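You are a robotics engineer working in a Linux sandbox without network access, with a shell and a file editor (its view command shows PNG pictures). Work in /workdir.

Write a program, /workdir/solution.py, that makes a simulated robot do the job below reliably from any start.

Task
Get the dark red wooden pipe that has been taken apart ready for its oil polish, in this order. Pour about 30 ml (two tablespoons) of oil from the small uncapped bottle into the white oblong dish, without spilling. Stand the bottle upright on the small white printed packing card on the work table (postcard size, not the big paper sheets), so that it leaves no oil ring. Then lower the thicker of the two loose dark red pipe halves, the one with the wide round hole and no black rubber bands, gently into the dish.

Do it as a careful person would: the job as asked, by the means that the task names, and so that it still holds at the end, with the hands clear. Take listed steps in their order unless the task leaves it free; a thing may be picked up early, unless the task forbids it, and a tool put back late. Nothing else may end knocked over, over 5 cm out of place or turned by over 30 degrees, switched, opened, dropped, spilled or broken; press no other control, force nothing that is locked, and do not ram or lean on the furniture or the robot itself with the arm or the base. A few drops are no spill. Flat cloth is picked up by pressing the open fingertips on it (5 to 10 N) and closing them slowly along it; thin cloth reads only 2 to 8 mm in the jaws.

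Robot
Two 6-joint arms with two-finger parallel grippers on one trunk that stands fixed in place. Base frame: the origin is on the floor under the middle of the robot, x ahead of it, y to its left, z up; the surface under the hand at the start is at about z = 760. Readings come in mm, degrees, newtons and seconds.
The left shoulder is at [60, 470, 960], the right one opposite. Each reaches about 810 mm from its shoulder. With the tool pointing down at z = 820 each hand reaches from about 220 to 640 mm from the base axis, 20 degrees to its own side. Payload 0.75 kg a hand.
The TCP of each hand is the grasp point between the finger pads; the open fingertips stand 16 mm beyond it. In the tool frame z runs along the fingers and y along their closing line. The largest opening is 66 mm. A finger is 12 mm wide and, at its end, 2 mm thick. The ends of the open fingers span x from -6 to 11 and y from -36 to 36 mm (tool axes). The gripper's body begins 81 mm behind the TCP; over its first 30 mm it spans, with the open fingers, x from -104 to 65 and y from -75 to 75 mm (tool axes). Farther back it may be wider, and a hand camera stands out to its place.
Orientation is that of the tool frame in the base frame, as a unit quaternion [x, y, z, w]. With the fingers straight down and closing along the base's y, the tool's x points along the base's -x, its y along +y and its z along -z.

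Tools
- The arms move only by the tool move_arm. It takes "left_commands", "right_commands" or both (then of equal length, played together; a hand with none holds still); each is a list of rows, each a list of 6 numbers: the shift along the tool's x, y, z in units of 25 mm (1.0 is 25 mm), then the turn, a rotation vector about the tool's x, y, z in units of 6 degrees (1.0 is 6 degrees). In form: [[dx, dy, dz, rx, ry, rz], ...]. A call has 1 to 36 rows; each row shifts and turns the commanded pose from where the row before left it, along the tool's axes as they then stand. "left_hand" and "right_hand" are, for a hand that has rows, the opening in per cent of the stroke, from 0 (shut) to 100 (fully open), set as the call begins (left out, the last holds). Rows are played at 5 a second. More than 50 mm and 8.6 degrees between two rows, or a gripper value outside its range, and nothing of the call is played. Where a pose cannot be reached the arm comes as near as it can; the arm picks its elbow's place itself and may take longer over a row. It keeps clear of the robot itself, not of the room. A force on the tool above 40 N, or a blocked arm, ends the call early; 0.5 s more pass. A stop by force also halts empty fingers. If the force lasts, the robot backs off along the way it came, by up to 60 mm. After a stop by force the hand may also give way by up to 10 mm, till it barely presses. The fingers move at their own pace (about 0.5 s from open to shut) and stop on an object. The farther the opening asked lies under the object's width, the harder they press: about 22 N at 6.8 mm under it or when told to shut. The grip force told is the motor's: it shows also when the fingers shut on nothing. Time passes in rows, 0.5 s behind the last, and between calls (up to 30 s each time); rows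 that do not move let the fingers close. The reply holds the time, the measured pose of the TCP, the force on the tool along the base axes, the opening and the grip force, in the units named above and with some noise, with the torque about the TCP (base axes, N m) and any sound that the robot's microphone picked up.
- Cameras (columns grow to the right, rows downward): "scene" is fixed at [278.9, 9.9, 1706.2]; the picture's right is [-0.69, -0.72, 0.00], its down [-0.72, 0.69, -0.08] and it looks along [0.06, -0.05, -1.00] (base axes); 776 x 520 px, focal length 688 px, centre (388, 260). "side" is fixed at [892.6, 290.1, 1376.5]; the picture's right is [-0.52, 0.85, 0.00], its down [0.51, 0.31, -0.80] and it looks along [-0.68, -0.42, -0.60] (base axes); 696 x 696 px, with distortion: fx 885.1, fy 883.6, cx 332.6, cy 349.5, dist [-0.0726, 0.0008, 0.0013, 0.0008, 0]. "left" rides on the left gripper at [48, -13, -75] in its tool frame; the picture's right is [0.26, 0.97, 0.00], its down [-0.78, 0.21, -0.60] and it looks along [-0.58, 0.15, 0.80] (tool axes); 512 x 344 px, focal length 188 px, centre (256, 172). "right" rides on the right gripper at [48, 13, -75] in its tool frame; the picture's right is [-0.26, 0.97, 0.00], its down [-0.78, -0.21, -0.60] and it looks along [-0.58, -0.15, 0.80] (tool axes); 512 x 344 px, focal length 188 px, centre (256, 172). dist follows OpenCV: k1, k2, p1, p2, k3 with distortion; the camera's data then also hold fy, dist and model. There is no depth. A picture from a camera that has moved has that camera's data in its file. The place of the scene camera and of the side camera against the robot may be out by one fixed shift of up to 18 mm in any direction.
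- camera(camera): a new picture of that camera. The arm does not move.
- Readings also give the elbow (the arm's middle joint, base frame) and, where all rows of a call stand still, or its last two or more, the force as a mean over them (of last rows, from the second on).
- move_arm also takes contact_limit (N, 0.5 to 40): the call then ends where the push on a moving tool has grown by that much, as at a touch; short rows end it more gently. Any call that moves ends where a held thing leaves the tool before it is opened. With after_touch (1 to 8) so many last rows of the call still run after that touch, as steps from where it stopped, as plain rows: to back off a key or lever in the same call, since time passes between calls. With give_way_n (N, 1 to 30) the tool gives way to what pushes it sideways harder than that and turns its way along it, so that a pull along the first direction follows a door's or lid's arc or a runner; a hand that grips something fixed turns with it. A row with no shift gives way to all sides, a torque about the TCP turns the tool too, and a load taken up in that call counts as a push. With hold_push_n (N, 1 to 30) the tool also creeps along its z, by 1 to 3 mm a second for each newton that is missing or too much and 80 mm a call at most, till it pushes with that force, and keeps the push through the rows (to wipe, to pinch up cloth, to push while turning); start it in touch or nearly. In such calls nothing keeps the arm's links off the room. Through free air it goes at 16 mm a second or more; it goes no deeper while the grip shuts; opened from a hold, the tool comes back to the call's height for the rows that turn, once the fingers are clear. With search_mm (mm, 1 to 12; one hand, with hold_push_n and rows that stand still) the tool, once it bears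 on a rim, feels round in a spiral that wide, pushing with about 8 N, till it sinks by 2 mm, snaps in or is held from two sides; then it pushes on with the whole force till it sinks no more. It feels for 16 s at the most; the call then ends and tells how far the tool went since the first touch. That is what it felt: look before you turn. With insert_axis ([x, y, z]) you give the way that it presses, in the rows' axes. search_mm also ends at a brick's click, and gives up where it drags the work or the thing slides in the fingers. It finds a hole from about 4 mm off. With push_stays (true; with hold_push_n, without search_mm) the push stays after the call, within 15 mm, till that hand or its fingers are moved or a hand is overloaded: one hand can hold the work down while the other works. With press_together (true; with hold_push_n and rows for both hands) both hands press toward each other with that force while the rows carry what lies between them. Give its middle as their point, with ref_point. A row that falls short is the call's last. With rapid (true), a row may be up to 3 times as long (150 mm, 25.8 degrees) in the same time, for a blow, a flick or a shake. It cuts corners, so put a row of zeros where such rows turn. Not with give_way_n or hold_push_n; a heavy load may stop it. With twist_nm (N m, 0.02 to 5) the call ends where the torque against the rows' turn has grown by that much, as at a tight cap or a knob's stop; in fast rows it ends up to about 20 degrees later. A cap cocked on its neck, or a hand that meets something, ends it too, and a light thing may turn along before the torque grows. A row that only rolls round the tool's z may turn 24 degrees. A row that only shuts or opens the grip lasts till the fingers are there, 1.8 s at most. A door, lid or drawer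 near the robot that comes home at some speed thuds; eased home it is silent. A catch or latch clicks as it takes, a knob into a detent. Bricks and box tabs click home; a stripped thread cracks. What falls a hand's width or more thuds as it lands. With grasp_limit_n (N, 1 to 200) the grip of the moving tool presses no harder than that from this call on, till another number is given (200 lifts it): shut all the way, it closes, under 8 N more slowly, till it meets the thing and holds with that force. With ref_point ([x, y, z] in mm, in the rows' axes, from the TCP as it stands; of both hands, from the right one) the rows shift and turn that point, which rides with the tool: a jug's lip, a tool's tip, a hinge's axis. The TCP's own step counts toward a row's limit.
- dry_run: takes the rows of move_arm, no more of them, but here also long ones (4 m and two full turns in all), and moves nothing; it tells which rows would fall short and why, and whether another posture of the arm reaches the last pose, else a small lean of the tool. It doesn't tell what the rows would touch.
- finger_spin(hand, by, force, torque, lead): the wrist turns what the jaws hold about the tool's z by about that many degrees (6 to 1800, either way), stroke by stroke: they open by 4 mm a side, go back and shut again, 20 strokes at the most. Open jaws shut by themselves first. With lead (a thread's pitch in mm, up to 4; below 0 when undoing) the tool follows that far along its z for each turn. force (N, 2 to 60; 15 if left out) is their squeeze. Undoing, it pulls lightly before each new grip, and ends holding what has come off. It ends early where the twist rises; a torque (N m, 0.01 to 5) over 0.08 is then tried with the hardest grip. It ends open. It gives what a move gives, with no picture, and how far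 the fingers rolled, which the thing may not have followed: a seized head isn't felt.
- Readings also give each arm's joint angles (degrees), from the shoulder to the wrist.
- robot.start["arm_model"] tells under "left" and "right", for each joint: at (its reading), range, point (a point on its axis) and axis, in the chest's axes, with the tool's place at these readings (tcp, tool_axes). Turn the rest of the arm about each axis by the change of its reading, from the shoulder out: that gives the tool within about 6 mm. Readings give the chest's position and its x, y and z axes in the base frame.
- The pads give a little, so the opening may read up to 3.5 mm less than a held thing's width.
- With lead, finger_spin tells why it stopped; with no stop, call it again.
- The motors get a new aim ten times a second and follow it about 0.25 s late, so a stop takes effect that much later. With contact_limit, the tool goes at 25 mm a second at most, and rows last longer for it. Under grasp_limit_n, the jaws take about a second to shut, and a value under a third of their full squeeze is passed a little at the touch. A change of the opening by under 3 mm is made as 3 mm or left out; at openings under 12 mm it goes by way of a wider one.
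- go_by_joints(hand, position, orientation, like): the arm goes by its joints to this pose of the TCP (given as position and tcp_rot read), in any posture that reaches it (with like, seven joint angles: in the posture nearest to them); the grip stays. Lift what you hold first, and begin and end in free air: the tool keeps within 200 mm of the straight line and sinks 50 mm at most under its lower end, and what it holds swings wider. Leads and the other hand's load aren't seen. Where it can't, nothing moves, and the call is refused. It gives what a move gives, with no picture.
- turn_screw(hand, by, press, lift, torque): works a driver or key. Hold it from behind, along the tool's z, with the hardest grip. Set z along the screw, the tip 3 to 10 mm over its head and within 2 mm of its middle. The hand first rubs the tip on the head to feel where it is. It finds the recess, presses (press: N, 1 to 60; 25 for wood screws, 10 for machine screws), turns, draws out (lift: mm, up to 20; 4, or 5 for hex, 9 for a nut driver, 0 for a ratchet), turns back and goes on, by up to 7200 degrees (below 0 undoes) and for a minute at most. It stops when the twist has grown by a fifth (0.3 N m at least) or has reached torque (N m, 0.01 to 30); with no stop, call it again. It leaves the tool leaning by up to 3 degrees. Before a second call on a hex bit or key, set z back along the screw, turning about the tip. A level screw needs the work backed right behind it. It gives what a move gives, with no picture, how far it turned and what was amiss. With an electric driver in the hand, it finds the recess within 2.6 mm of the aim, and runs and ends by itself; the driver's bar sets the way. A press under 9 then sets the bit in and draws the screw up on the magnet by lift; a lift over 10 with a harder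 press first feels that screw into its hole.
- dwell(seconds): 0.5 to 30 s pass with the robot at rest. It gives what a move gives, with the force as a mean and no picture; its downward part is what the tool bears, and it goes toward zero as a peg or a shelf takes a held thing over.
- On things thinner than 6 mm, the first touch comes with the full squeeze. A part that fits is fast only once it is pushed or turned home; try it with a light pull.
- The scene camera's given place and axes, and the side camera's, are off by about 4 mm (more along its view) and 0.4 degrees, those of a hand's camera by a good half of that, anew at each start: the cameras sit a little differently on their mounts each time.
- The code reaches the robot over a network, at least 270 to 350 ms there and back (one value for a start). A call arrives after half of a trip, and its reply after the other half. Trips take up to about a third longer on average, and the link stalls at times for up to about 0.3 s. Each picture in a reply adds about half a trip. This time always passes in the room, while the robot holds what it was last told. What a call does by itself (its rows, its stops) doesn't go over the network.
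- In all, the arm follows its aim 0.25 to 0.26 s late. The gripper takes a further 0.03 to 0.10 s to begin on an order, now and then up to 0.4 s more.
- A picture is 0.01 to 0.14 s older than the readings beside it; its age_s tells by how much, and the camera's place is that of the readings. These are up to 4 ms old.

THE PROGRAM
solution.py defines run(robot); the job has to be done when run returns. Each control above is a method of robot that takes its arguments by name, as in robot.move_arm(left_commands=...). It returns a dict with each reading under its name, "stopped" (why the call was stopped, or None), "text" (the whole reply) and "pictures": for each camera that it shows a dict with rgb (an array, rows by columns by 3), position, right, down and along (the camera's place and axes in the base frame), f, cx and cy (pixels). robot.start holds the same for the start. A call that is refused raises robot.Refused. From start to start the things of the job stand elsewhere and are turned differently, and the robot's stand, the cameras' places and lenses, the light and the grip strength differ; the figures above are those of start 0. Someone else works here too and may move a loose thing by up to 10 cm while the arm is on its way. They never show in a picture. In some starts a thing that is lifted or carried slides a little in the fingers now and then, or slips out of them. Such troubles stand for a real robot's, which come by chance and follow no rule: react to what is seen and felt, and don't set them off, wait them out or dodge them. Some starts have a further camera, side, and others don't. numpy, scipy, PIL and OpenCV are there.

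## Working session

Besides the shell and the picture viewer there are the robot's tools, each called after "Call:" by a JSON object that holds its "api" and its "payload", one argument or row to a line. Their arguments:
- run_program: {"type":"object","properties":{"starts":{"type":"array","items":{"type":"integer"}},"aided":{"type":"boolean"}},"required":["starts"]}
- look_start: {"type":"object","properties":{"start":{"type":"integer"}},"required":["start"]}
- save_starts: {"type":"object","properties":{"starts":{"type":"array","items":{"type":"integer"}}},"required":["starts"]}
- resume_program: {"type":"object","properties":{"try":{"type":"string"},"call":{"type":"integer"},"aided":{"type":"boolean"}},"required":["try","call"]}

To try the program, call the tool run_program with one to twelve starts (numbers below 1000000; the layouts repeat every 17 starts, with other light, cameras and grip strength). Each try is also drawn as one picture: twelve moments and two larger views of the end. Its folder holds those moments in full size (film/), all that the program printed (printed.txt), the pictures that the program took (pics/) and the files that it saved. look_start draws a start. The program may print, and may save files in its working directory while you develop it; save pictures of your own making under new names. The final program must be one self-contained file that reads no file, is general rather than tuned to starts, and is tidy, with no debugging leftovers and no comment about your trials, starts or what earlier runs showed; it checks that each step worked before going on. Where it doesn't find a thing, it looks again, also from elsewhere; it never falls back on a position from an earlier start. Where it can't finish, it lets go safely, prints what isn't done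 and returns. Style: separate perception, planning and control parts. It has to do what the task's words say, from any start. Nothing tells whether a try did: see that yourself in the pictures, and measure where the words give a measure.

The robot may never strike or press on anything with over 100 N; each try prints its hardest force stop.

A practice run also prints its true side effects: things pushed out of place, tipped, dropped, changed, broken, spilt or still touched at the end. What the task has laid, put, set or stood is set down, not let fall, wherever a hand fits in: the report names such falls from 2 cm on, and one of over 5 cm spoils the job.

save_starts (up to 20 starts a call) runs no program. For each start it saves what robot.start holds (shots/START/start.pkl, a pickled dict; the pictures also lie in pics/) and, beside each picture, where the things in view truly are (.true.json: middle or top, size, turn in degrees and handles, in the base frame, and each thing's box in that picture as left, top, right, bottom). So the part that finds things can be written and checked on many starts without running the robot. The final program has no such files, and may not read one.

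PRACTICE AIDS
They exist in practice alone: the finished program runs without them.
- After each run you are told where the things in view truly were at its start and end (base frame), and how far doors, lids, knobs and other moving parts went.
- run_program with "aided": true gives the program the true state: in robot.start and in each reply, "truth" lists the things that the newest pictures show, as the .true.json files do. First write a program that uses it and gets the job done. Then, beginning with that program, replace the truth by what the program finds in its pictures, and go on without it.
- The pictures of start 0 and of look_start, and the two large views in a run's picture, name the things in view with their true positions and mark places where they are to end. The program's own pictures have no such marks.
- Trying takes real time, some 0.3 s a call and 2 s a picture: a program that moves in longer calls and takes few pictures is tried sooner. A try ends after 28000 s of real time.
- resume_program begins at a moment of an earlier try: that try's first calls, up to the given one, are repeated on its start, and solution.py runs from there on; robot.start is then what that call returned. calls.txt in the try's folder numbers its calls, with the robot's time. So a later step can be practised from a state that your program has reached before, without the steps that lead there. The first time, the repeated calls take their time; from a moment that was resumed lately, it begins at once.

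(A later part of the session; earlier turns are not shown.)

```bash
cd /workdir; cat src/b_perception.py | head -c 29000
```

```text
# ======================================================================================
# Perception
# ======================================================================================

# An edge is seen in a colour channel, as a step down towards its outer side or as a line of some
# width; "full" is the contrast that counts as certain, "slack" how far the edge may lie from its
# place in the shape. Each part of a shape is checked by itself.
Look = namedtuple("Look", "channel sign width full slack")
Edge = namedtuple("Edge", "points along outward look part")

RIM_LINE = Look("light", 1, 2.4, 0.03, 0.9)
CARD_STEP = Look("light", 1, 0, 0.02, 0.7)
WOOD_STEP = Look("green", -1, 0, 0.25, 0.7)
RING_LINE = Look("red", -1, RING_THICKNESS, 0.25, 0.7)
RING_STEP = Look("red", -1, 0, 0.35, 0.7)
OIL_STEP = Look("yellowness", 1, 0, 0.25, 1.0)
WALL_STEP = Look("blue", -1, 0, 0.3, 1.4)


def straight_edge(a, b, outward, look, part, spacing):
    count = max(2, int(np.linalg.norm(b - a) / spacing))
    points = a + np.outer((np.arange(count) + 0.5) / count, b - a)
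    return Edge(points, np.tile(unit(b - a), (count, 1)), np.tile(unit(outward), (count, 1)), look, part)


def round_edge(centre, radius, angles, look, part):
    outward = np.column_stack([np.cos(angles), np.sin(angles), 0 * angles])
    return Edge(centre + radius * outward, np.cross(UP, outward), outward, look, part)


def rectangle_edges(eye, half, corner, z, look):
    """The sides of a flat thing, unless the eye looks at it too flatly."""
    edges = []
    for k in range(4 if unit(eye)[2] > 0.35 else 0):
        out, run = half[k % 2], half[1 - k % 2] - corner
        side = Pose(UP * z, yawed(k * np.pi / 2))
        edges.append(straight_edge(*side.apply([[out, -run, 0], [out, run, 0]]), side.R[:, 0], look, k, 5))
    return edges


def dish_edges(eye):
    edges = rectangle_edges(eye, DISH_RIM_HALF, 13, DISH_RIM_Z, RIM_LINE)
    for edge in edges:
        bulge = 1.2 * (1 - np.linspace(-1, 1, len(edge.points)) ** 2)
        edge.points[:] += bulge[:, None] * edge.outward
    return edges


def card_edges(eye):
    return rectangle_edges(eye, CARD_HALF, 1, CARD_Z, CARD_STEP)


def bowl_top(x):
    return (BOWL_TALL + BOWL_LOW) / 2 - (BOWL_TALL - BOWL_LOW) * x / (2 * BOWL_HALF[0])


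BOWL_CORNERS = np.array([[sx * BOWL_HALF[0], sy * BOWL_HALF[1], top * bowl_top(sx * BOWL_HALF[0])]
                         for sx in (-1, 1) for sy in (-1, 1) for top in (0, 1)])
BOWL_FACES = [(0, 1, 3, 2), (4, 6, 7, 5), (0, 4, 5, 1), (2, 3, 7, 6), (0, 2, 6, 4), (1, 5, 7, 3)]
BOWL_NORMALS = [unit(np.cross(BOWL_CORNERS[b] - BOWL_CORNERS[a], BOWL_CORNERS[c] - BOWL_CORNERS[b]))
                for a, b, c, _ in BOWL_FACES]


def bowl_edges(eye):
    """The wedge's outline as seen from the eye, and the rim of its hole."""
    facing = [normal @ unit(eye - BOWL_CORNERS[face[0]]) for face, normal in zip(BOWL_FACES, BOWL_NORMALS)]
    edges = []
    for i, j in itertools.combinations(range(6), 2):
        ends = sorted(set(BOWL_FACES[i]) & set(BOWL_FACES[j]))
        if len(ends) == 2 and facing[i] * facing[j] < 0:
            edges.append(straight_edge(*BOWL_CORNERS[ends], BOWL_NORMALS[i] + BOWL_NORMALS[j], WOOD_STEP, "outline", 3))
    if facing[-1] > 0.4:
        hole = round_edge([HOLE_X, 0, 0], HOLE_RADIUS, np.arange(14) * np.pi / 7, WOOD_STEP, "hole")
        hole.points[:, 2] = bowl_top(hole.points[:, 0])
        edges.append(hole)
    return edges


def ring_edge(eye):
    """The black ring on the bottle's neck: a line from afar, its outline from near by or edge on."""
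    ring = round_edge(UP * RING_Z, RING_RADIUS, np.arange(28) * np.pi / 14, RING_LINE, "ring")
    offset = eye - UP * RING_Z
    if np.linalg.norm(offset) > 220 and abs(unit(offset)[2]) > 0.27:
        return ring
    sight = unit(eye - ring.points)
    outward = np.copysign(1, offset[2]) * unit(np.cross(ring.along, sight))
    return Edge(ring.points + RING_THICKNESS / 2 * outward, np.cross(sight, outward), outward, RING_STEP, "ring")


def bottle_edges(eye):
    """The ring and, from the side, the wall and the oil's foot."""
    edges, distance = [ring_edge(eye)], np.hypot(*eye[:2])
    if distance > max(1.5 * BOTTLE_RADIUS, 0.8 * eye[2]):
        half = np.arccos(WALL_RADIUS / distance)
        foot = round_edge(UP * OIL_BOTTOM_Z, OIL_RADIUS, bearing(eye) + np.linspace(-0.8, 0.8, 12) * half, OIL_STEP, "foot")
        edges.append(foot._replace(outward=unit(foot.outward - UP)))
        for angle in (bearing(eye) - half, bearing(eye) + half):
            out = yawed(angle)[:, 0]
            edges.append(straight_edge(WALL_RADIUS * out + 6 * UP, WALL_RADIUS * out + 58 * UP, out, WALL_STEP, "wall", 4))
    return edges


BOTTLE_CORNERS = np.vstack([round_edge(UP * z, radius, np.arange(12) * np.pi / 6, None, None).points for radius, z in (
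    (BOTTLE_RADIUS, 0), (BOTTLE_RADIUS, SHOULDER_Z / 2), (BOTTLE_RADIUS, SHOULDER_Z), (RING_RADIUS, BOTTLE_HEIGHT))])
DISH_BLOCK = block((-DISH_HALF[0], DISH_HALF[0]), (-DISH_HALF[1], DISH_HALF[1]), (0, DISH_CONTENTS_Z))
SHAPES = {"bottle": bottle_edges, "bowl": bowl_edges, "dish": dish_edges, "card": card_edges}
HULLS = {"bowl": BOWL_CORNERS, "bottle": BOTTLE_CORNERS}
TELLING = {"bowl": "outline", "bottle": "ring"}     # the part that shows how a held thing lies in the hand
MARKS = {"bowl": "hole", "bottle": "ring"}          # the part that tells a thing from others like it
CONVINCING = {"bottle": 0.4, "bowl": 0.5, "dish": 0.72, "card": 0.88}     # share of a newly found thing's edges
FLAT = ("dish", "card")    # their far edges fade when seen at a slant


class Picture:
    """One picture with its lens, the camera's place as told, and its white-balanced colour channels."""

    def __init__(self, camera, data):
        self.camera = camera
        self.told = Pose(np.array(data["position"], float), Rotation.from_matrix(
            np.column_stack([data["right"], data["down"], data["along"]])).as_matrix())
        self.focal = np.array([data["f"], data.get("fy", data["f"])], float)
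        self.centre = np.array([data["cx"], data["cy"]], float) - 0.5
        self.distortion = data.get("dist")
        rgb = data["rgb"].astype(np.float32)
        grey = rgb.mean(2)
        pale = grey >= np.percentile(grey, 60)
        cast = np.median((rgb[pale] + 1) / (grey[pale, None] + 1), axis=0)
        red, green, blue = np.moveaxis(np.log(rgb / cast + 12), 2, 0)
        self.shape = grey.shape
        self.channels = {"light": np.log(grey + 12), "red": red, "green": green, "blue": blue,
                         "redness": red - green, "yellowness": (red + green) / 2 - blue, "peak": rgb.max(2)}

    def project(self, eye, points):
        local = (np.asarray(points, float) - eye.p) @ eye.R
        x, y = np.moveaxis(local[..., :2] / np.maximum(local[..., 2:], 1e-2), -1, 0)
        if self.distortion is not None:
            k1, k2, p1, p2, k3 = self.distortion
            rr = np.minimum(x * x + y * y, 3.0)
            gain = 1 + rr * (k1 + rr * (k2 + rr * k3))
            x, y = (x * gain + 2 * p1 * x * y + p2 * (rr + 2 * x * x),
                    y * gain + p1 * (rr + 2 * y * y) + 2 * p2 * x * y)
        return np.stack([x, y], -1) * self.focal + self.centre

    def sample(self, image, pixels):
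        """The values of a channel (or any image of this size) at the pixels; NaN outside."""
        image = self.channels[image] if isinstance(image, str) else image
        grid = np.clip(pixels, -1e4, 1e4).reshape(len(pixels), -1, 2).astype(np.float32)
        values = cv2.remap(image, grid, None, cv2.INTER_LINEAR, borderMode=cv2.BORDER_CONSTANT, borderValue=np.nan)
        return values.reshape(pixels.shape[:-1])

    def shadow(self, eye, bodies):
        """The mask of the pixels that these convex bodies cover."""
        mask = np.zeros(self.shape, np.uint8)
        for corners in bodies:
            ahead = corners[(corners - eye.p) @ eye.R[:, 2] > 3]
            if len(ahead) > 2:
                hull = cv2.convexHull(np.clip(self.project(eye, ahead), -5000, 5000).astype(np.int32))
                cv2.fillConvexPoly(mask, hull, 1)
        return cv2.dilate(mask, np.ones((7, 7), np.uint8)).astype(np.float32)

    def edge_peaks(self, eye, edge, reach):
        """Looks across an edge: each point's normal and slack in pixels, and the peaks' strengths and places."""
        pixels = self.project(eye, edge.points)
        along = unit(self.project(eye, edge.points + edge.along) - pixels)
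        normals = along[:, ::-1] * [1, -1]
        across = ((self.project(eye, edge.points + edge.outward) - pixels) * normals).sum(1)
        normals = normals * np.where(across < 0, -1, 1)[:, None]
        scale = self.focal[0] / np.maximum((edge.points - eye.p) @ eye.R[:, 2], 20)
        offsets = np.arange(-2 * reach - 20, 2 * reach + 21) / 2
        grid = (pixels[:, None, None] + offsets[:, None, None] * normals[:, None, None]
                + np.array([-1.0, 0.0, 1.0])[:, None] * along[:, None, None])
        profile = edge.look.sign * self.sample(edge.look.channel, grid).mean(2)
        if edge.look.width:
            smooth = ndimage.gaussian_filter1d(profile, 1.2, axis=1, truncate=2.5)
            width = edge.look.width * (scale if edge.look is RING_LINE else np.abs(across))
            gap = np.clip(np.round(2 * width), 3, 16).astype(int)[:, None]
            index = np.arange(len(offsets))
            rises = [smooth - np.take_along_axis(smooth, np.clip(index + way * gap, 0, index[-1]), 1) for way in (-1, 1)]
            least = np.minimum(*rises)
            response = 0.7 * least + 0.15 * (rises[0] + rises[1]) * (least > 0)
        else:
            response = -4 * ndimage.gaussian_filter1d(profile, 1.8, axis=1, order=1, truncate=3)
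        response = np.nan_to_num(response)
        before, here, after = response[:, 19:-21], response[:, 20:-20], response[:, 21:-19]
        strength = np.clip(1.2 * here / edge.look.full - 0.2, 0, 1) * (here >= before) * (here > after)
        fine = np.clip(0.5 * (before - after) / np.minimum(before - 2 * here + after, -1e-9), -1, 1)
        return normals, np.maximum(1, edge.look.slack * scale), strength, offsets[20:-20] + fine / 2


# Finding a thing anywhere on the table. Each finder gives candidates (score, x, y, yaw), the best first.

Sighting = namedtuple("Sighting", "score x y yaw")
PLAN_STEP, PLAN_MIDDLE, PLAN_REACH = 2.0, np.array([450.0, 0.0, 0.0]), 440
PLAN_TICKS = np.arange(-PLAN_REACH, PLAN_REACH + 1, PLAN_STEP)
PLAN = np.stack(np.broadcast_arrays(PLAN_TICKS[None], PLAN_TICKS[:, None], 0.0), -1)
WORK_AREA = (np.abs(PLAN[..., 0]) < 230) & (np.abs(PLAN[..., 1]) < 370)


def plan_view(picture, eye, channel, z):
    """The table from above, as far as it lies at this height."""
    return picture.sample(channel, picture.project(eye, PLAN + PLAN_MIDDLE + UP * z))


def moved(image, x, y):
    """The image whose value at each place is the given one's at an offset in mm from there."""
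    return np.roll(image, (-round(y / PLAN_STEP), -round(x / PLAN_STEP)), (0, 1))


def strip_mean(image, length, width, full):
    values = np.clip(np.nan_to_num(image) / full, -1, 1)
    return cv2.blur(values, (round(length / PLAN_STEP) | 1, round(width / PLAN_STEP) | 1))


def dish_score(light):
    """How well a bright rim shows on all sides of each place."""
    def ridge(dx, dy, leeway):
        a, b = (np.nan_to_num(light - moved(light, way * dx, way * dy)) for way in (-1, 1))
        height = np.clip(np.minimum(a, b) + 0.15 * (a + b), 0, 0.06) * (np.minimum(a, b) > 0)
        return cv2.dilate(cv2.blur(height, (1 + 2 * dy, 1 + 2 * dx)), np.ones(leeway))

    ends, sides = strip_mean(ridge(4, 0, (1, 5)), 1, 64, 0.04), strip_mean(ridge(0, 4, (3, 1)), 80, 1, 0.04)
    x, y = DISH_RIM_HALF
    return sum(moved(ends, a * x, 0) + moved(sides, 48, a * (y + 1)) + moved(sides, -48, a * (y + 1)) for a in (-1, 1)) / 6


def card_score(light):
    """How well four edges of a paler card show round each place, with a line of print along one of them."""
    x, y = CARD_HALF
    ends = strip_mean(moved(light, -2, 0) - moved(light, 2, 0), 1, 68, CARD_STEP.full)
    sides = strip_mean(moved(light, 0, -2) - moved(light, 0, 2), 116, 1, CARD_STEP.full)
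    edges = [a * moved(ends, a * x, 0) for a in (-1, 1)] + [a * moved(sides, 0, a * y) for a in (-1, 1)]
    ink = strip_mean(np.maximum(np.minimum(moved(light, 0, 8), moved(light, 0, -8)) - light, 0), 24, 5, 0.15)
    line = np.minimum(ink, np.minimum(moved(ink, 24, 0), moved(ink, -24, 0)))
    first, second = moved(line, 0, 27), moved(line, 0, -27)
    clutter = strip_mean(np.abs(moved(light, 4, 4) - moved(light, -4, -4)), 90, 24, 0.4)
    return (np.mean(edges, 0) + np.min(edges, 0) + 2 * np.abs(first - second)) / 4 - clutter


def find_rectangle(picture, eye, z, others, score, least):
    light = np.where(picture.shadow(eye, others) > 0, np.nan, picture.channels["light"])
    light = cv2.GaussianBlur(plan_view(picture, eye, light, z), (3, 3), 0.5)
    middle, found = (len(light) - 1) / 2, []
    for degrees in np.arange(0, 180, 2.5):
        warp = cv2.getRotationMatrix2D((middle, middle), degrees, 1)
        scores = score(cv2.warpAffine(light, warp, light.shape, borderValue=np.nan))
        scores *= cv2.warpAffine(WORK_AREA.astype(np.uint8), warp, light.shape)
        best = np.unravel_index(scores.argmax(), scores.shape)
        found.append(Sighting(scores[best], *(yawed(degrees * DEG) @ PLAN[best] + PLAN_MIDDLE)[:2], degrees * DEG))
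    return [sighting for sighting in sorted(found, reverse=True) if sighting.score > least]


def edge_contrast(picture, eye, edge, spots):
    """For the edge laid at each of the spots, how clearly its points show."""
    def at(offset):
        pixels = picture.project(eye, spots[:, None] + edge.points + offset * edge.outward)
        return edge.look.sign * picture.sample(edge.look.channel, pixels)

    contrast = at(0) - np.maximum(at(-3.5), at(3.5)) if edge.look.width else at(-1.8) - at(1.8)
    return np.clip(np.nan_to_num(contrast) / (1.5 * edge.look.full), 0, 1)


def find_by_edges(picture, eye, table, name, likely, yaws, parts, least):
    """Tries the shape's parts at every place whose colour makes it likely."""
    labels, count = ndimage.label(likely & WORK_AREA)
    found = []
    for label in range(1, count + 1):
        spots, tries = PLAN[labels == label][:30000] + PLAN_MIDDLE + UP * table, []
        for yaw in yaws:
            frame, shown = Pose(spots.mean(0), yawed(yaw)), {part: [] for part in parts}
            for edge in SHAPES[name](frame.inverse().apply(eye.p)):
                if edge.part in parts:
                    turned = edge._replace(points=edge.points @ frame.R.T, outward=edge.outward @ frame.R.T)
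                    shown[edge.part].append(edge_contrast(picture, eye, turned, spots))
            if all(shown.values()):
                scores = np.prod([np.hstack(values).mean(1) for values in shown.values()], 0) ** (1 / len(parts))
                tries.append(Sighting(scores.max(), *spots[scores.argmax(), :2], yaw))
        found += [max(tries)] if tries and max(tries).score > least else []
    return sorted(found, reverse=True)


def find(name, picture, eye, table, others):
    """The sightings of the named thing; the others are convex bodies that are known to be something else."""
    if name == "dish":
        return find_rectangle(picture, eye, table + DISH_RIM_Z, others, dish_score, 0.58)
    if name == "card":
        return find_rectangle(picture, eye, table + CARD_Z, others, card_score, 0.48)
    redness, yellowness = (plan_view(picture, eye, channel, table + 28) for channel in ("redness", "yellowness"))
    if name == "bowl":
        wood = ((redness > 0.2) & (redness > 0.6 * yellowness)).astype(np.float32)
        likely = cv2.blur(wood, (13, 13)) > 0.5
        return find_by_edges(picture, eye, table, name, likely, np.arange(36) * 10 * DEG, ("outline", "hole"), 0.65)
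    amber = ((yellowness > 0.45) & (redness < 0.6 * yellowness)).astype(np.float32)
    return find_by_edges(picture, eye, table, name, cv2.blur(amber, (25, 25)) > 0.03, [0.0], ("ring",), 0.5)


def best_shift(strength, slopes, reach):
    """The whitened change of state that puts the most edge points on peaks, by an annealed random search."""
    random = np.random.default_rng(0)
    left, sizes, right = np.linalg.svd(slopes, full_matrices=False)
    spreads = sizes / np.sqrt(len(slopes))
    keep = spreads > 0.1
    if not keep.any():
        return np.zeros(slopes.shape[1])
    basis, spreads = (left * sizes)[:, keep], spreads[keep]
    tolerance = max(2.0, 0.5 * spreads[0])
    tries = np.vstack([0 * spreads, 1.2 * random.standard_normal((6000, keep.sum()))])
    for _ in range(7):
        steps = np.arange(-int(2 * tolerance), int(2 * tolerance) + 1) / (2 * tolerance)
        reward = ndimage.grey_dilation(strength, structure=-steps[None] ** 2, mode="constant")
        reward = np.pad(reward, ((0, 0), (1, 1))).astype(np.float32)
        index = np.clip(np.rint(2 * (tries @ basis.T + reach)).astype(int) + 1, 0, reward.shape[1] - 1)
        scores = reward[np.arange(len(slopes)), index].sum(1) - 0.5 * (tries ** 2).sum(1)
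        best = tries[np.argsort(-scores)[:100]]
        tolerance = max(1.5, 0.65 * tolerance)
        jitter = random.standard_normal((2500, keep.sum())) * np.minimum(0.5, 0.5 * tolerance / spreads)
        tries = np.vstack([best, np.repeat(best, 25, axis=0) + jitter])
    return best[0] @ right[keep]


def verdict(name, hits):
    """True: the thing is where it is thought to be. False: it is not. None: too little of it is in view."""
    shares = {part: np.mean(values) for part, values in hits.items() if len(values) >= 8}
    if name in FLAT:
        ways = [[shares[part] for part in shares if part % 2 == way] for way in (0, 1)]
        if all(way and max(way) > 0.5 for way in ways):
            return True
        missed = sum(len(hits[part]) for part in shares if shares[part] < 0.3)
        return False if missed >= 22 and any(way and max(way) < 0.3 for way in ways) else None
    count = sum(len(hits[part]) for part in shares)
    if count >= 14 and max(shares.values()) > 0.55:
        return True
    return False if count >= 22 else None


class World:
    """A Kalman filter over the things' places and the errors of the joints' readings and of the cameras."""

    JOINT_ERRORS = np.array([0.9, 1.4, 2.0, 2.8, 2.8, 2.4]) * DEG
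    JOINT_PLAY = np.array([0.25, 0.15, 0.25, 0.7, 0.35, 0.7]) * DEG
    SLIDE = np.array([6.0, 1.0, 6.0, 2 * DEG, 7 * DEG, 2 * DEG])
    STRAIN = 3.5           # standard deviations

    def __init__(self, start, chains):
        self.chains = chains
        spreads = {"table": [2.0], "scene": [10.0] * 3 + [0.4 * DEG] * 3}
        for hand in HANDS:
            spreads[hand] = self.JOINT_ERRORS
            spreads[hand + " play"] = self.JOINT_PLAY
            spreads[hand + " mount"] = [2.0, 2.0, 3.5] + [0.25 * DEG] * 3
        for name in SHAPES:
            spreads[name] = [1.0] * 3
            spreads[name + " in hand"] = [1.0] * 6
        ends = np.cumsum([len(s) for s in spreads.values()])
        self.slot = {key: np.arange(end - len(s), end) for (key, s), end in zip(spreads.items(), ends)}
        self.x = np.zeros(ends[-1])
        self.cov = np.diag(np.concatenate(list(spreads.values())) ** 2)
        self.floors = {}           # of each thing that is known to stand somewhere, its height over the table
        self.held = {}             # of each thing in a hand, that hand and the thing's pose in it when taken
        self.reading = start
        self.mounts = {hand: read_pose(start, hand).inverse() @ Picture(hand, start["pictures"][hand]).told
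                       for hand in HANDS}
        for hand in HANDS:
            slopes = self._slopes(lambda x: self.tool(hand, x).p, self.x, [hand])
            self.cov = np.linalg.inv(np.linalg.inv(self.cov) + slopes.T @ slopes / 7.0 ** 2)

    @property
    def table(self):
        return TABLE_Z + self.x[self.slot["table"]][0]

    def knows(self, name):
        return name in self.floors or name in self.held

    def load(self, hand):
        return next((name for name, (holder, _) in self.held.items() if holder == hand), None)

    def opening(self, hand):
        return self.reading[hand + "_grip_width"]

    def joint_errors(self, hand, x=None):
        x = self.x if x is None else x
        return x[self.slot[hand]] + x[self.slot[hand + " play"]]

    def joints(self, hand):
        return self.chains[hand].read(self.reading) + self.joint_errors(hand)

    def tool(self, hand, x=None, read=None):
        """Where the tool, or a pose that is read as riding on it, truly is."""
        chain = self.chains[hand]
        q = chain.read(self.reading)
        correction = chain.pose(q + self.joint_errors(hand, x)) @ chain.pose(q).inverse()
        return correction @ (read or read_pose(self.reading, hand))

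    def eye(self, picture, x=None):
        """Where the camera truly was."""
        x, camera = self.x if x is None else x, picture.camera
        if camera not in HANDS:
            return picture.told @ small_move(x[self.slot[camera]])
        return self.tool(camera, x, picture.told) @ small_move(x[self.slot[camera + " mount"]])

    def in_hand(self, name, x=None):
        hand, taken = self.held[name]
        slide = (self.x if x is None else x)[self.slot[name + " in hand"]]
        return small_move(slide) @ taken

    def pose(self, name, x=None):
        x = self.x if x is None else x
        if name in self.held:
            return self.tool(self.held[name][0], x) @ self.in_hand(name, x)
        px, py, yaw = x[self.slot[name]]
        return Pose(np.array([px, py, TABLE_Z + x[self.slot["table"]][0] + self.floors[name]]), yawed(yaw))

    def within(self, name, base, half):
        """Whether a thing's middle lies in the rectangle of this half size round the middle of another."""
        return (np.abs(self.pose(base).inverse().apply(self.pose(name).p)[:2]) < half).all()

    def _reset(self, key, values, spreads):
        slot = self.slot[key]
        self.x[slot] = values
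        self.cov[slot, :] = self.cov[:, slot] = 0
        self._loosen(key, spreads)

    def _loosen(self, key, spreads):
        self.cov[self.slot[key], self.slot[key]] += np.square(spreads)

    def stir(self, hand, kept):
        """After a move, only a share of what was known about the joints' play still holds."""
        slot = self.slot[hand + " play"]
        self.x[slot] *= kept
        self.cov[slot, :] *= kept
        self.cov[:, slot] *= kept
        self._loosen(hand + " play", np.sqrt(1 - kept ** 2) * self.JOINT_PLAY)
        self._loosen(hand, 0.02 * self.JOINT_ERRORS)

    def forget(self, name):
        self.held.pop(name, None)
        self.floors.pop(name, None)

    def place(self, name, x, y, yaw, floor, spread):
        self.forget(name)
        self.floors[name] = floor
        self._reset(name, [x, y, yaw], [spread, spread, 6 * DEG])

    def take(self, name, hand, tool):
        taken = tool.inverse() @ self.pose(name)
        self.forget(name)
        self.held[name] = (hand, taken)
        self._reset(name + " in hand", 0, [1.5, 2.5, 1.5, DEG, DEG, 2 * DEG])

    def release(self, name, floor):
        pose = self.pose(name)
        self.place(name, *pose.p[:2], bearing(pose.R[:, 0]), floor, 4.0)

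    def _slopes(self, function, x, keys):
        value = function(x)
        slopes = np.zeros((len(value), len(x)))
        for i in np.concatenate([self.slot[key] for key in keys]):
            step = np.zeros(len(x))
            step[i] = 1e-4
            slopes[:, i] = (function(x + step) - value) / 1e-4
        return slopes

    def bodies(self, hand, q):
        """The arm at these joints, with its load, as convex bodies."""
        tool = self.chains[hand].pose(q)
        load = [self.in_hand(name).apply(HULLS[name]) for name in [self.load(hand)] if name]
        return [tool.apply(body) for body in fingers(self.opening(hand)) + PALM + load] + self.chains[hand].limbs(q)

    def screens(self, camera, name, x=None):
        """The convex bodies that may hide the named thing from the camera."""
        bodies = [PLATFORM] if camera not in HANDS else []
        for hand in HANDS:
            own = hand == camera
            tool = self.tool(hand, x)
            bodies += [tool.apply(body) for body in fingers(self.opening(hand)) + ([] if own else PALM)]
            bodies += [] if own else self.chains[hand].limbs(self.joints(hand))
        if name != "bottle":
            bodies += [self.pose(other, x).apply(HULLS[other]) for other in HULLS if other != name and self.knows(other)]
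        return bodies

    def _survey(self, picture, names, x, reach, root):
        """The visible edge points of the things at state x, the peaks near them, and their slopes."""
        eye, found = self.eye(picture, x), []
        for name in names:
            pose, hidden = self.pose(name, x), picture.shadow(eye, self.screens(picture.camera, name, x))
            for edge in SHAPES[name](pose.inverse().apply(eye.p)):
                visible = picture.sample(hidden, picture.project(eye, pose.apply(edge.points))) < 0.5
                if visible.any():
                    found.append((name, edge._replace(points=edge.points[visible], along=edge.along[visible],
                                                      outward=edge.outward[visible])))
        if not found:
            return None

        def pixels_at(state):
            poses, camera = {name: self.pose(name, state) for name in names}, self.eye(picture, state)
            return picture.project(camera, np.vstack([poses[name].apply(edge.points) for name, edge in found])).ravel()

        owners = {"table", picture.camera, *names, *(self.held[name][0] for name in names if name in self.held)}
        keys = [key for key in self.slot if key.split()[0] in owners]
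        slopes = (self._slopes(pixels_at, x, keys) @ root).reshape(-1, 2, len(x))
        if reach is None:
            reach = int(np.clip(3 * np.percentile(np.linalg.norm(slopes, axis=2), 90), 5, 60))
        peaks = []
        for name, edge in found:
            pose = self.pose(name, x)
            peaks.append(picture.edge_peaks(eye, edge._replace(
                points=pose.apply(edge.points), along=edge.along @ pose.R.T, outward=edge.outward @ pose.R.T), reach))
        normals, noise, strength, places = (np.concatenate(column) for column in zip(*peaks))
        parts = [(name, edge.part) for name, edge in found for _ in edge.points]
        return np.einsum("ij,ijk->ik", normals, slopes), noise, strength, places, parts, reach

    def _fit(self, picture, names, search):
        """The state that fits the picture best, its covariance, and for each thing the edge points it explains."""
        root = np.linalg.cholesky(self.cov)
        z, hits = np.zeros(len(self.x)), {name: {} for name in names}
        for reach in ([None, 6, 4, 3] if search else [5, 4, 3]):
            survey = self._survey(picture, names, self.x + root @ z, reach, root)
            if survey is None:
                return self.x, self.cov, hits
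            slopes, noise, strength, places, parts, used = survey
            if reach is None:
                z = best_shift(strength, slopes, used)
                continue
            slopes, places = slopes / noise[:, None], places / noise[:, None]
            rows, change = np.arange(len(slopes)), np.zeros(len(z))
            for _ in range(4):
                misses = places - (slopes @ change)[:, None]
                nearest = (strength / (1 + (misses / (0.3 * reach)) ** 2)).argmax(1)
                miss = misses[rows, nearest]
                weights = strength[rows, nearest] / (1 + (miss / (0.4 * reach)) ** 2) ** 2
                information = slopes.T @ (slopes * weights[:, None]) + np.eye(len(z))
                change += np.linalg.solve(information, slopes.T @ (weights * miss) - z - change)
            z = z + change
        for (name, part), hit in zip(parts, (strength[rows, nearest] > 0.25) & (np.abs(miss) < 1.3)):
            hits[name].setdefault(part, []).append(hit)
        cov = root @ np.linalg.inv(information) @ root.T
        return self.x + root @ z, (cov + cov.T) / 2, hits

    def observe(self, picture, names, learn=True):
        """Gives the verdict on each of the named things, and takes the picture in.

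        If it is only to check and not to learn, a fit that strains what is known proves nothing.
        """
        verdicts = {}
        while names:
            x, cov, hits = self._fit(picture, names, True)
            verdicts.update({name: verdict(name, hits[name]) for name in names})
            if all(verdicts[name] is not False for name in names):
                if learn and any(verdicts[name] for name in names):
                    self.x, self.cov = x, cov
                elif (x - self.x) @ np.linalg.solve(self.cov, x - self.x) > self.ST
```

```bash
cd /workdir; cat src/b_perception.py | tail -c +28700
```

```text
ame, hits[name]) for name in names})
            if all(verdicts[name] is not False for name in names):
                if learn and any(verdicts[name] for name in names):
                    self.x, self.cov = x, cov
                elif (x - self.x) @ np.linalg.solve(self.cov, x - self.x) > self.STRAIN ** 2:
                    verdicts.update(dict.fromkeys(names))
                break
            names = [name for name in names if verdicts[name] is not False]
        for name in set(verdicts) & set(FLAT):
            if unit(self.eye(picture).p - self.pose(name).p)[2] < 0.65:
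                verdicts[name] = verdicts[name] or None
        return verdicts

    def follow(self, picture, name):
        """Looks for a held thing where it was in the hand, then where it may have slid to."""
        key, x, cov, fits = name + " in hand", self.x, self.cov, []
        down = -self.in_hand(name).R[:, 2]
        for looseness, drop in ((0, 0), (1, 0), (1, 14), (1, 28), (2, 7)):
            self.x, self.cov = x.copy(), cov.copy()
            self.x[self.slot[key][:3]] += drop * down
            self._loosen(key, looseness * self.SLIDE)
            state, spread, hits = self._fit(picture, [name], True)
            points = hits[name].get(TELLING[name], [])
            share = sum(points) / max(len(points), 14)
            fits.append((share - 0.1 * looseness, share, state, spread))
            if share > 0.8:
                break
        _, share, state, spread = max(fits, key=lambda fit: fit[0])
        self.x, self.cov = (state, spread) if share > 0.6 else (x, cov)
        return share > 0.6

    def slid(self, name):
        """How far a held thing has moved in the fingers, with its turn counted at a lever of 40 mm."""
        slide = self.x[self.slot[name + " in hand"]]
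        return np.linalg.norm(slide[:3]) + 40 * np.linalg.norm(slide[3:])

    def discover(self, picture, name):
        """Searches the whole picture for a thing, a flat one also round its last place, and places it if its edges fit."""
        others = self.screens(picture.camera, name) + [self.pose("dish").apply(DISH_BLOCK) for _ in {"dish"} & set(self.floors)]
        last, fits = Sighting(0, *self.x[self.slot[name]]), []
        for sighting in find(name, picture, self.eye(picture), self.table, others)[:3] + [last] * (name in FLAT):
            flip = name in FLAT and np.cos(sighting.yaw - last.yaw) < 0
            self.place(name, sighting.x, sighting.y, sighting.yaw + np.pi * flip, 0.0, 40.0)
            x, cov, hits = self._fit(picture, [name], name in FLAT)
            share = verdict(name, hits[name]) and np.mean(np.concatenate(list(hits[name].values())))
            if share and share > CONVINCING[name] and (name in FLAT or np.mean(hits[name].get(MARKS[name], 0)) > 0.7):
                fits.append((sighting.score + share, x, cov))
        if fits:
            _, self.x, self.cov = max(fits, key=lambda fit: fit[0])
        else:
            self.forget(name)
        return bool(fits)


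class DishFloor:
    """The dish's floor as a grid in the dish's frame: what lies on it, and how far the oil has spread."""

    STEP, PAD = 2.0, 30.0
    WET_TINT = 0.07
    TAKEN_SHARE = 0.35     # of the floor that things hide from above, the part that oil can reach

    def __init__(self, world, picture):
        self.world = world
        xs, ys = (np.arange(-half - self.PAD + 1, half + self.PAD, self.STEP) for half in DISH_FLOOR_HALF)
        self.cells = np.stack(np.broadcast_arrays(xs[None], ys[:, None], DISH_FLOOR_Z), -1)
        self.floor = (np.abs(self.cells[..., :2]) < DISH_FLOOR_HALF).all(-1)
        pixels = picture.project(world.eye(picture), world.pose("dish").apply(self.cells))
        light, redness, yellowness = (np.nan_to_num(values - np.nanmedian(values[self.floor]), nan=-1) for values in (
            picture.sample(channel, pixels) for channel in ("light", "redness", "yellowness")))
        odd = (np.hypot(redness, yellowness) > 0.16) | (light < -0.6)
        self.taken = ndimage.binary_dilation(ndimage.binary_opening(odd, np.ones((3, 3))))
        self.room = ndimage.distance_transform_edt(self.floor & ~self.taken) * self.STEP
        self.dry = {}

    def lookup(self, grid, points):
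        index = np.rint((points[..., :2] - self.cells[0, 0, :2]) / self.STEP).astype(int)
        return grid[np.clip(index[..., 1], 0, grid.shape[0] - 1), np.clip(index[..., 0], 0, grid.shape[1] - 1)]

    def in_view(self, picture, eye, screens):
        """The cells of the bare floor that the eye sees past the screens, the rim and the things in the dish."""
        dish = self.world.pose("dish")
        rays = dish.inverse().apply(eye.p) - self.cells
        rays /= rays[..., 2:]
        seen = self.floor & (np.abs(self.cells + (DISH_RIM_Z - DISH_FLOOR_Z) * rays)[..., :2] < DISH_RIM_HALF).all(-1)
        for height in (0, 7, 14, 21):
            seen &= ~self.lookup(self.taken, self.cells + height * rays)
        return seen & (picture.sample(picture.shadow(eye, screens), picture.project(eye, dish.apply(self.cells))) < 0.5)

    def tints(self, picture):
        """How yellow each cell is; NaN where it is hidden, very dark or in a glare."""
        eye = self.world.eye(picture)
        seen = self.in_view(picture, eye, self.world.screens(picture.camera, "dish"))
        pixels = picture.project(eye, self.world.pose("dish").apply(self.cells))
        light, tint = picture.sample("light", pixels), picture.sample("yellowness", pixels)
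        if seen.any():
            seen &= (light > np.percentile(light[seen], 80) - 0.6) & (picture.sample("peak", pixels) < 250)
        return np.where(seen, tint, np.nan)

    def note_dry(self, picture):
        tints = self.tints(picture)
        if np.isfinite(tints).sum() > 200:
            usual = self.dry.get(picture.camera, np.nanmedian(tints))
            self.dry[picture.camera] = usual + cv2.blur(np.nan_to_num(tints - usual), (5, 5))

    def oil(self, pictures, source):
        """The least and the most ml that the pictures allow; where it is hidden, the puddle is taken to be round."""
        votes = np.zeros(self.floor.shape)
        for picture in pictures:
            tints = self.tints(picture) - self.dry.get(picture.camera, np.nan)
            opinion = np.nan_to_num(np.clip((tints - self.WET_TINT) / 0.04, -1, 1))
            votes += np.isfinite(tints) * cv2.blur(opinion, (3, 3))
        order = np.argsort(np.linalg.norm(self.cells[self.floor][:, :2] - source[:2], axis=1))
        votes, taken = votes[self.floor][order], self.taken[self.floor][order]
        fit = np.cumsum(votes)
        hidden = np.cumsum((votes == 0) * np.where(taken, self.TAKEN_SHARE, 1))
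        cells = np.sum(votes > 0) + hidden[np.flatnonzero(fit > fit.max() - 4)[[0, -1]]]
        return cells * self.STEP ** 2 * PUDDLE_DEPTH / 1000


class Stream:
    """How much oil has left the bottle, reckoned from its tilts for each tilt at which the flow may have set in.

    The puddle tells which of these is true, above all while it is small: later it backs up against things.
    """

    ONSETS = np.arange(60, 110, 0.05) * DEG
    LAG = 4.0              # seconds that the oil above the lip takes to run out
    SMALL_PUDDLE = 15.0

    def __init__(self, world, puddle):
        self.world, self.first_puddle = world, puddle
        self.tilt, self.time = 0.0, world.reading["t"]
        self.poured, self.misfit = np.zeros((2, len(self.ONSETS)))

    def _pending(self):
        return np.maximum(0, OIL_PER_TILT * (self.tilt - self.ONSETS) - self.poured)

    def _flow(self, seconds):
        self.poured += self._pending() * (1 - np.exp(-seconds / self.LAG))

    def update(self, least, most):
        """Takes in the tilt that the bottle has had for the last second, and the puddle's size."""
        self._flow(max(0, self.world.reading["t"] - self.time - 1))
        self.tilt, self.time = np.arccos(self.world.pose("bottle").R[2, 2]), self.world.reading["t"]
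        self._flow(1)
        puddle = self.first_puddle + self.poured
        unsure = np.clip(puddle - self.SMALL_PUDDLE, 0, self.poured)
        miss = np.maximum(0, np.maximum(least - puddle - 0.3 * unsure, puddle - 0.6 * unsure - most))
        self.misfit += 3 * np.log1p(miss ** 2)

    def amounts(self):
        """The ml that have run out, and those that stand above the lip."""
        return np.average([self.poured, self._pending()], 1, np.exp(self.misfit.min() - self.misfit))
```

```bash
cd /workdir; cat src/c_planning.py
```

```text
# ======================================================================================
# Planning
# ======================================================================================

Grip = namedtuple("Grip", "hand tool opening")          # the tool's pose in the thing's frame
Pour = namedtuple("Pour", "spot side pitch height")     # the spot is in the dish's frame

BOTTLE_GRIP_Z, BOWL_GRIP = 52.0, np.array([-11.5, 0.0, 24.0])
BOWL_OPENING = 47.0
FINGER_MIDDLE = np.array([2.5, 0.0, 0.0])
STANDOFF = 100.0           # how far before a grip the straight approach begins
CARRY_HEIGHT = 50.0        # of a load's underside over the table
POUR_FOOT_HEIGHT = 60.0    # of the bottle's foot over the table, while it is over the dish
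FIRST_TILT, LAST_TILT = 70 * DEG, 100 * DEG
POUR_TILTS = (85 * DEG, LAST_TILT, FIRST_TILT, 40 * DEG, 0)    # the tilts to keep room for, the usual one first


@lru_cache(maxsize=None)
def gripper_points(opening):
    """Points strewn over the gripper, in the tool's frame."""
    points = []
    for corners in fingers(opening) + PALM:
        counts = [int(np.linalg.norm(corners[k] - corners[0]) / 22) + 2 for k in (4, 2, 1)]
        grid = np.stack(np.meshgrid(*[np.linspace(0, 1, count) for count in counts])).reshape(3, -1)
        points.append(np.column_stack([ndimage.map_coordinates(corners[:, k].reshape(2, 2, 2), grid, order=1)
                                       for k in range(3)]))
    return np.vstack(points)


def block_distance(points, corners):
    """From each point to an upright block."""
    low, high = corners.min(0), corners.max(0)
    beyond = np.maximum(low - points, points - high)
    return np.linalg.norm(np.maximum(beyond, 0), axis=1) + np.minimum(beyond.max(1), 0)


def pointing(heading, pitch, roll):
    """The tool's orientation, with its fingers pitched down from the level heading."""
    return yawed(heading) @ turn([0, np.pi / 2 + pitch, 0]) @ yawed(roll)


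def cost_of(option):
    return option[0]


def stretch(q):
    """By how many degrees the elbow is straighter than is good: a stretched arm feels its own friction as a push."""
    return max(0, 50 - q[Chain.ELBOW] / DEG)


def backed_off(tool, distance):
    return tool.shifted(distance * (0.2 * UP - tool.R[:, 2]))


class Planner:
    """Chooses poses and paths, as true joint angles, for the world as it is known."""

    SOLIDS = {"dish": DISH_BLOCK,
              "bowl": block((-BOWL_HALF[0], BOWL_HALF[0]), BOWL_PINS, (0, BOWL_TALL))}

    def __init__(self, world):
        self.world = world
        self.chains = world.chains

    def arm_points(self, hand, q, opening=None):
        """Points on the arm, and how far the arm reaches round each."""
        tool, joints, _ = self.chains[hand].links(q)
        gripper = tool.apply(gripper_points(round(opening or self.world.opening(hand))))
        limbs = np.vstack([np.linspace(joints[2], joints[4], 8), np.linspace(joints[1], joints[2], 8)[3:]])
        return np.vstack([gripper, limbs]), np.concatenate([np.zeros(len(gripper)), np.full(len(limbs), 50.0)])

    def clearance(self, hand, q, ignore=(), opening=None):
        """The least gap between the arm with its load and everything else; "load" and things may be ignored."""
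        world, load = self.world, self.world.load(hand)
        points, radii = self.arm_points(hand, q, opening)
        if load and "load" not in ignore:
            carried = (self.chains[hand].pose(q) @ world.in_hand(load)).apply(HULLS[load])
            points, radii = np.vstack([points, carried]), np.concatenate([radii, np.zeros(len(carried))])
        gaps = [points[:, 2] - world.table, block_distance(points, PLATFORM)]
        for name in set(world.floors) - set(ignore) - {"card"}:
            local = world.pose(name).inverse().apply(points)
            if name == "bottle":
                local[:, 0], local[:, 1] = np.hypot(local[:, 0], local[:, 1]), 0
            gaps.append(block_distance(local, self.SOLIDS.get(name, BOTTLE_CORNERS)))
        if "arm" not in ignore:
            gaps.append(self.arm_gaps(points, OTHER[hand], world.joints(OTHER[hand])))
        return (np.min(gaps, 0) - radii).min()

    def arm_gaps(self, points, hand, q):
        others, radii = self.arm_points(hand, q)
        distances, nearest = cKDTree(others).query(points)
        return distances - radii[nearest] - 15

    def in_plane(self, hand, rider, target, pitch, roll):
        """The tool's pose in the arm's own upright plane that brings a point of the tool's frame to the target."""
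        offset = pointing(0, pitch, roll) @ rider
        reach = target - self.chains[hand].shoulder
        heading = bearing(reach) - np.arcsin(np.clip(offset[1] / np.hypot(*reach[:2]), -1, 1))
        return Pose(target - yawed(heading) @ offset, pointing(heading, pitch, roll))

    def route(self, hand, goal):
        """Joint angles to pass through on the way to the goal, over things if they are in the way.

        An end that lies close to something is left with a widening gap, if that can be done.
        """
        chain, start = self.chains[hand], self.world.joints(hand)
        ends = [(chain.pose(q).p, self.clearance(hand, q) - 3) for q in (start, goal)]
        lifts = [[[]] + [[raised] for raised in (chain.solve(chain.pose(q).shifted(h * UP), q) for h in (40, 100, 170))
                         if raised is not None] for q in (start, goal)]

        def is_clear(q, widening):
            needed = min(gap + widening * np.linalg.norm(chain.pose(q).p - place) for place, gap in ends)
            return self.clearance(hand, q) >= min(20, needed)

        for widening, (i, j) in itertools.product((0.25, 0), sorted(np.ndindex(*map(len, lifts)), key=sum)):
            way = [start] + lifts[0][i] + lifts[1][j] + [goal]
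            if all(is_clear(q, widening) for a, b in zip(way, way[1:])
                   for q in np.linspace(a, b, int(np.abs(b - a).max() / (4 * DEG)) + 2)[1:]):
                return way[1:]
        raise Setback(f"there is no free way for the {hand} arm")

    def line(self, hand, tool):
        """Joint angles that lead the tool straight to this pose; None if the arm cannot go all the way."""
        now, way = self.world.tool(hand), [self.world.joints(hand)]
        span = now.to(tool)
        for share in np.linspace(0, 1, int(np.linalg.norm(span[:3]) / 25) + 2)[1:]:
            way.append(self.chains[hand].solve(Pose(now.p + share * span[:3], turn(share * span[3:]) @ now.R), way[-1]))
            if way[-1] is None:
                return None
        return way[1:]

    def reach(self, hand, tool):
        q = self.chains[hand].solve(tool)
        if q is None:
            raise Setback(f"the {hand} arm cannot reach far enough")
        return q

    def gap_at(self, hand, tools, **options):
        """The least clearance at these poses of the tool; far below zero if one is out of reach."""
        least = np.inf
        for tool in tools:
            q = self.chains[hand].solve(tool)
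            if q is None:
                return -1e3
            least = min(least, self.clearance(hand, q, **options))
        return least

    def rest(self, hand):
        """The tool's pose out of the way of the work and of the scene camera."""
        place = np.array([340.0, 0.85 * self.chains[hand].shoulder[1], self.world.table + 300])
        if self.world.load(hand) == "bottle":
            return self.bottle_at(place + [60, 0, -190])
        return self.in_plane(hand, np.zeros(3), place, 90 * DEG, 0)

    def view(self, hand, target, distance, pitch, roll):
        """The tool's pose that shows the target to the hand's camera, clear of the fingers."""
        return self.in_plane(hand, self.world.mounts[hand].apply(distance * unit([0, -0.42, 1])), target, pitch, roll)

    def views(self, hand, target):
        """Some different views of the target, with a wide berth round the arm."""
        for pitch, roll in ((85, 30), (60, -30), (70, 0), (50, 25)):
            for distance in (310, 370, 430):
                tool = self.view(hand, target, distance, pitch * DEG, roll * DEG)
                if self.gap_at(hand, [tool]) > 55:
                    yield tool
                    break

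    def search_views(self, hand):
        """Views from high up that together cover the work area."""
        side = np.sign(self.chains[hand].shoulder[1])
        for (x, y), pitch in itertools.product(((420, 60), (370, 220), (480, -110)), (80, 62)):
            tool = self.view(hand, np.array([x, side * y, self.world.table]), 380, pitch * DEG, 0)
            if self.gap_at(hand, [tool]) > 90:
                yield tool

    def nearest_hands(self, place):
        return sorted(HANDS, key=lambda hand: np.linalg.norm(place - self.chains[hand].shoulder))

    def approach_gap(self, name, grip):
        tool = self.world.pose(name) @ grip.tool
        return self.gap_at(grip.hand, [backed_off(tool, d) for d in (0, STANDOFF / 2, STANDOFF)],
                           ignore=(name, "arm"), opening=grip.opening)

    def bottle_grips(self):
        """For each hand a grip round the bottle's middle, as level as its surroundings allow, with its cost."""
        bottle = self.world.pose("bottle")
        for rank, hand in enumerate(self.nearest_hands(bottle.p)):
            options = []
            for pitch, swing in itertools.product((30, 36, 44, 52, 60), (0, -12, 12, -24, 24, -36, 36)):
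                tool = bottle.inverse() @ self.in_plane(hand, -3 * UP, bottle.p + BOTTLE_GRIP_Z * UP, pitch * DEG, 0)
                grip = Grip(hand, Pose(np.zeros(3), yawed(swing * DEG)) @ tool, FULL_OPENING)
                cost = pitch + 0.3 * abs(swing) + 30 * rank
                if all(cost < other for other, _ in options):
                    gap = self.approach_gap("bottle", grip)
                    options += [(cost + 2 * max(0, 20 - gap), grip)] if gap > 4 else []
            yield from sorted(options, key=cost_of)[:1]

    def bottle_grip(self, floor=None):
        """The best grip with which the bottle can be brought to the card, and be poured on the floor if one is given."""
        for _, grip in sorted(self.bottle_grips(), key=cost_of):
            ahead = Planner(copy.deepcopy(self.world))
            ahead.world.take("bottle", grip.hand, self.world.pose("bottle") @ grip.tool)
            reaches_card = self.chains[grip.hand].solve(ahead.holding("bottle", ahead.bottle_place(), 0)) is not None
            if reaches_card and (floor is None or any(ahead.pours(floor))):
                return grip
        raise Failure("neither hand can take the bottle to where it must go")

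    def bottle_at(self, target, rider=0.0, tilt=0.0, side=0, pitch=None):
        """The tool's pose that brings a point on the held bottle's axis to the target, tilted by the wrist's roll."""
        bottle = self.world.in_hand("bottle")
        axis = bottle.R[:, 2]
        level = np.arcsin(-axis[2])
        pitch = level if pitch is None else level + (pitch - level) * min(1, tilt / FIRST_TILT)
        swing = np.arccos(np.clip((np.cos(tilt) + np.sin(pitch) * axis[2]) / (np.cos(level) * np.cos(pitch)), -1, 1))
        return self.in_plane(self.world.held["bottle"][0], bottle.apply(rider * UP), target, pitch,
                             side * swing - bearing(-axis))

    def holding(self, name, place, height):
        """The tool's pose with the held thing this high over the place."""
        return place.shifted(height * UP) @ self.world.in_hand(name).inverse()

    def bottle_place(self):
        """The held bottle's pose on the middle of the card."""
        return self.bottle_at(self.world.pose("card").p + CARD_Z * UP) @ self.world.in_hand("bottle")

    def pouring(self, pour, tilt):
        """The tool's pose with the bottle's mouth over the spot, and its foot clear of the dish."""
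        foot_below_mouth = BOTTLE_HEIGHT * np.cos(tilt) + BOTTLE_RADIUS * np.sin(tilt)
        mouth = self.world.pose("dish").apply(pour.spot)
        mouth[2] = self.world.table + max(pour.height, POUR_FOOT_HEIGHT + foot_below_mouth)
        return self.bottle_at(mouth, BOTTLE_HEIGHT, tilt, pour.side, pour.pitch)

    def spots(self, floor, hand):
        """Places to pour on: bare floor well inside the dish, then one nearer to its middle."""
        inside = (DISH_FLOOR_HALF - np.abs(floor.cells[..., :2])).min(-1)
        merit = np.minimum(floor.room + 10, inside) - 0.04 * np.linalg.norm(
            self.world.pose("dish").apply(floor.cells) - self.chains[hand].shoulder, axis=-1)
        ranked = floor.cells.reshape(-1, 3)[np.argsort(-merit.ravel())[:1500]]
        nearer = ranked[(np.abs(ranked[:, 0]) < abs(ranked[0, 0]) - 40) & (floor.lookup(floor.room, ranked) > 14)]
        return [ranked[0], *nearer[:1]]

    def pours(self, floor, spot=None):
        """Ways to pour, on the given spot or on any good one, each as low as it can be, with their costs."""
        hand = self.world.held["bottle"][0]
        places = self.spots(floor, hand) if spot is None else [spot]
        for (rank, place), side, pitch in itertools.product(enumerate(places), (-1, 1), (28, 18, 8)):
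            for height in range(88, 135, 9):
                pour = Pour(place, side, pitch * DEG, height)
                if self.gap_at(hand, (self.pouring(pour, tilt) for tilt in POUR_TILTS), ignore=("arm",)) > 14:
                    q = self.reach(hand, self.pouring(pour, POUR_TILTS[0]))
                    yield height + 20 * rank + 2 * max(0, 10 - abs(q[Chain.WRIST_PITCH]) / DEG) + 2 * stretch(q), pour
                    break

    def pour(self, floor, pictures, spot=None):
        """The pour that the cameras see best, with the view for the free hand; None if there is none."""
        options = []
        for cost, pour in sorted(self.pours(floor, spot), key=cost_of)[:5]:
            share, view = self.watch(OTHER[self.world.held["bottle"][0]], floor, pour, pictures)
            options.append((cost - 60 * share, (pour, view)))
        return min(options, key=cost_of)[1] if options else None

    def side_views(self, hand, name, postures):
        """Views of a thing (distance, tool, joints) that keep clear of the other arm in each of these postures."""
        for distance, pitch, roll in itertools.product((250, 320, 390), (28, 40, 55, 70), (-45, 0, 45)):
            tool = self.view(hand, self.world.pose(name).p, distance, pitch * DEG, roll * DEG)
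            q = self.chains[hand].solve(tool)
            if q is not None and self.clearance(hand, q, ignore=("arm",)) > 45:
                points = self.arm_points(hand, q)[0]
                if all(self.arm_gaps(points, OTHER[hand], posture).min() > 45 for posture in postures):
                    yield distance, tool, q

    def watch(self, hand, floor, pour, pictures):
        """How much of the floor round the spot can be seen during a pour, and the free hand's view that helps most."""
        world, pourer, scene = self.world, OTHER[hand], pictures["scene"]
        postures = [self.reach(pourer, self.pouring(pour, tilt)) for tilt in POUR_TILTS]
        screens = world.bodies(pourer, postures[0])
        weights = (floor.room > 0) / (1 + (np.linalg.norm(floor.cells - pour.spot, axis=-1) / 40) ** 2)
        covered = floor.in_view(scene, world.eye(scene), screens)
        options = [(np.average(covered, weights=weights), None)]
        for distance, tool, q in self.side_views(hand, "dish", postures + [world.joints(pourer)]):
            own = floor.in_view(pictures[hand], tool @ world.mounts[hand],
                                screens + [tool.apply(finger) for finger in fingers(FULL_OPENING)])
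            left = covered & floor.in_view(scene, world.eye(scene), world.bodies(hand, q))
            options.append((np.average((own | left) + 0.3 * own * 250 / distance, weights=weights), tool))
        return max(options, key=lambda option: option[0])

    def witness(self, hand, name, lens):
        """A view for the free hand, steep if it can be, that shows most of a thing that the other arm is over."""
        world, options = self.world, []
        pose, posture = world.pose(name), world.joints(OTHER[hand])
        outline = pose.apply(np.vstack([edge.points for edge in SHAPES[name](500 * UP)]))
        for distance, tool, _ in self.side_views(hand, name, [posture]):
            eye = tool @ world.mounts[hand]
            screens = world.bodies(OTHER[hand], posture) + [tool.apply(f) for f in fingers(world.opening(hand))]
            seen = lens.sample(lens.shadow(eye, screens), lens.project(eye, outline)) < 0.5
            options.append((seen.mean() + 2 * min(unit(eye.p - pose.p)[2], 0.7) - distance / 1000, tool))
        return max(options, key=lambda option: option[0])[1] if options else None

    def bowl_places(self, floor):
        """Poses for the bowl in the dish's frame with room for the fingers, the roomiest first."""
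        outline = np.vstack([self.SOLIDS["bowl"][:4] * scale for scale in (1, 0.5, (0, 1, 0), (1, 0, 0))]
                            + [BOWL_GRIP + [x, side * (BOWL_OPENING / 2 + 3), 0] for x in (-12, 12) for side in (-1, 1)])
        spots, places = floor.cells[floor.room > 12], []
        for yaw in np.arange(24) * 15 * DEG:
            room = floor.lookup(floor.room, spots[:, None] + outline @ yawed(yaw).T).min(1)
            ease = room + 0.02 * floor.lookup(floor.room, spots)
            places += [(room[i], Pose(spots[i], yawed(yaw))) for i in np.argsort(-ease)[:1] if room[i] > 0]
        return sorted(places, key=lambda place: -place[0])

    def bowl_place(self, grip, floor):
        """The best pose in the dish's frame for a bowl held like this, with its merit; None if there is none."""
        dish, best = self.world.pose("dish"), None
        for room, place in self.bowl_places(floor):
            if best and room < best[0]:
                break
            tool = dish @ place @ grip.tool
            gap = self.gap_at(grip.hand, [tool.shifted(1.3 * CARRY_HEIGHT * UP), backed_off(tool, STANDOFF / 2), tool.shifted(20 * UP)],
                              ignore=("dish", "bowl", "load", "arm"), opening=grip.opening)
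            if gap > 8:
                merit = room - max(0, 25 - gap) - 0.5 * stretch(self.reach(grip.hand, tool.shifted(1.3 * CARRY_HEIGHT * UP)))
                best = (merit, place) if best is None or merit > best[0] else best
        return best

    def bowl_grip(self, floor):
        """A grip across the bowl's tall end, leaning as little as the reach to the dish allows."""
        for hand in self.nearest_hands(self.world.pose("bowl").p):
            options = []
            for lean, flip in itertools.product((0, -12, 12, -24, 24), (0, np.pi)):
                tool = Pose(BOWL_GRIP, pointing(0, (90 + lean) * DEG, flip)) @ Pose(-FINGER_MIDDLE, np.eye(3))
                grip = Grip(hand, tool, BOWL_OPENING)
                gap = self.approach_gap("bowl", grip)
                place = self.bowl_place(grip, floor) if gap > -8 else None
                if place:
                    wrist = self.reach(hand, self.world.pose("bowl") @ grip.tool)[Chain.WRIST_ROLL]
                    options.append((place[0] + min(gap, 5) - 0.2 * abs(lean) - abs(wrist), grip))
            if options:
                return max(options, key=lambda option: option[0])[1]
        raise Failure("there is no way to take the pipe bowl to the dish")
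```

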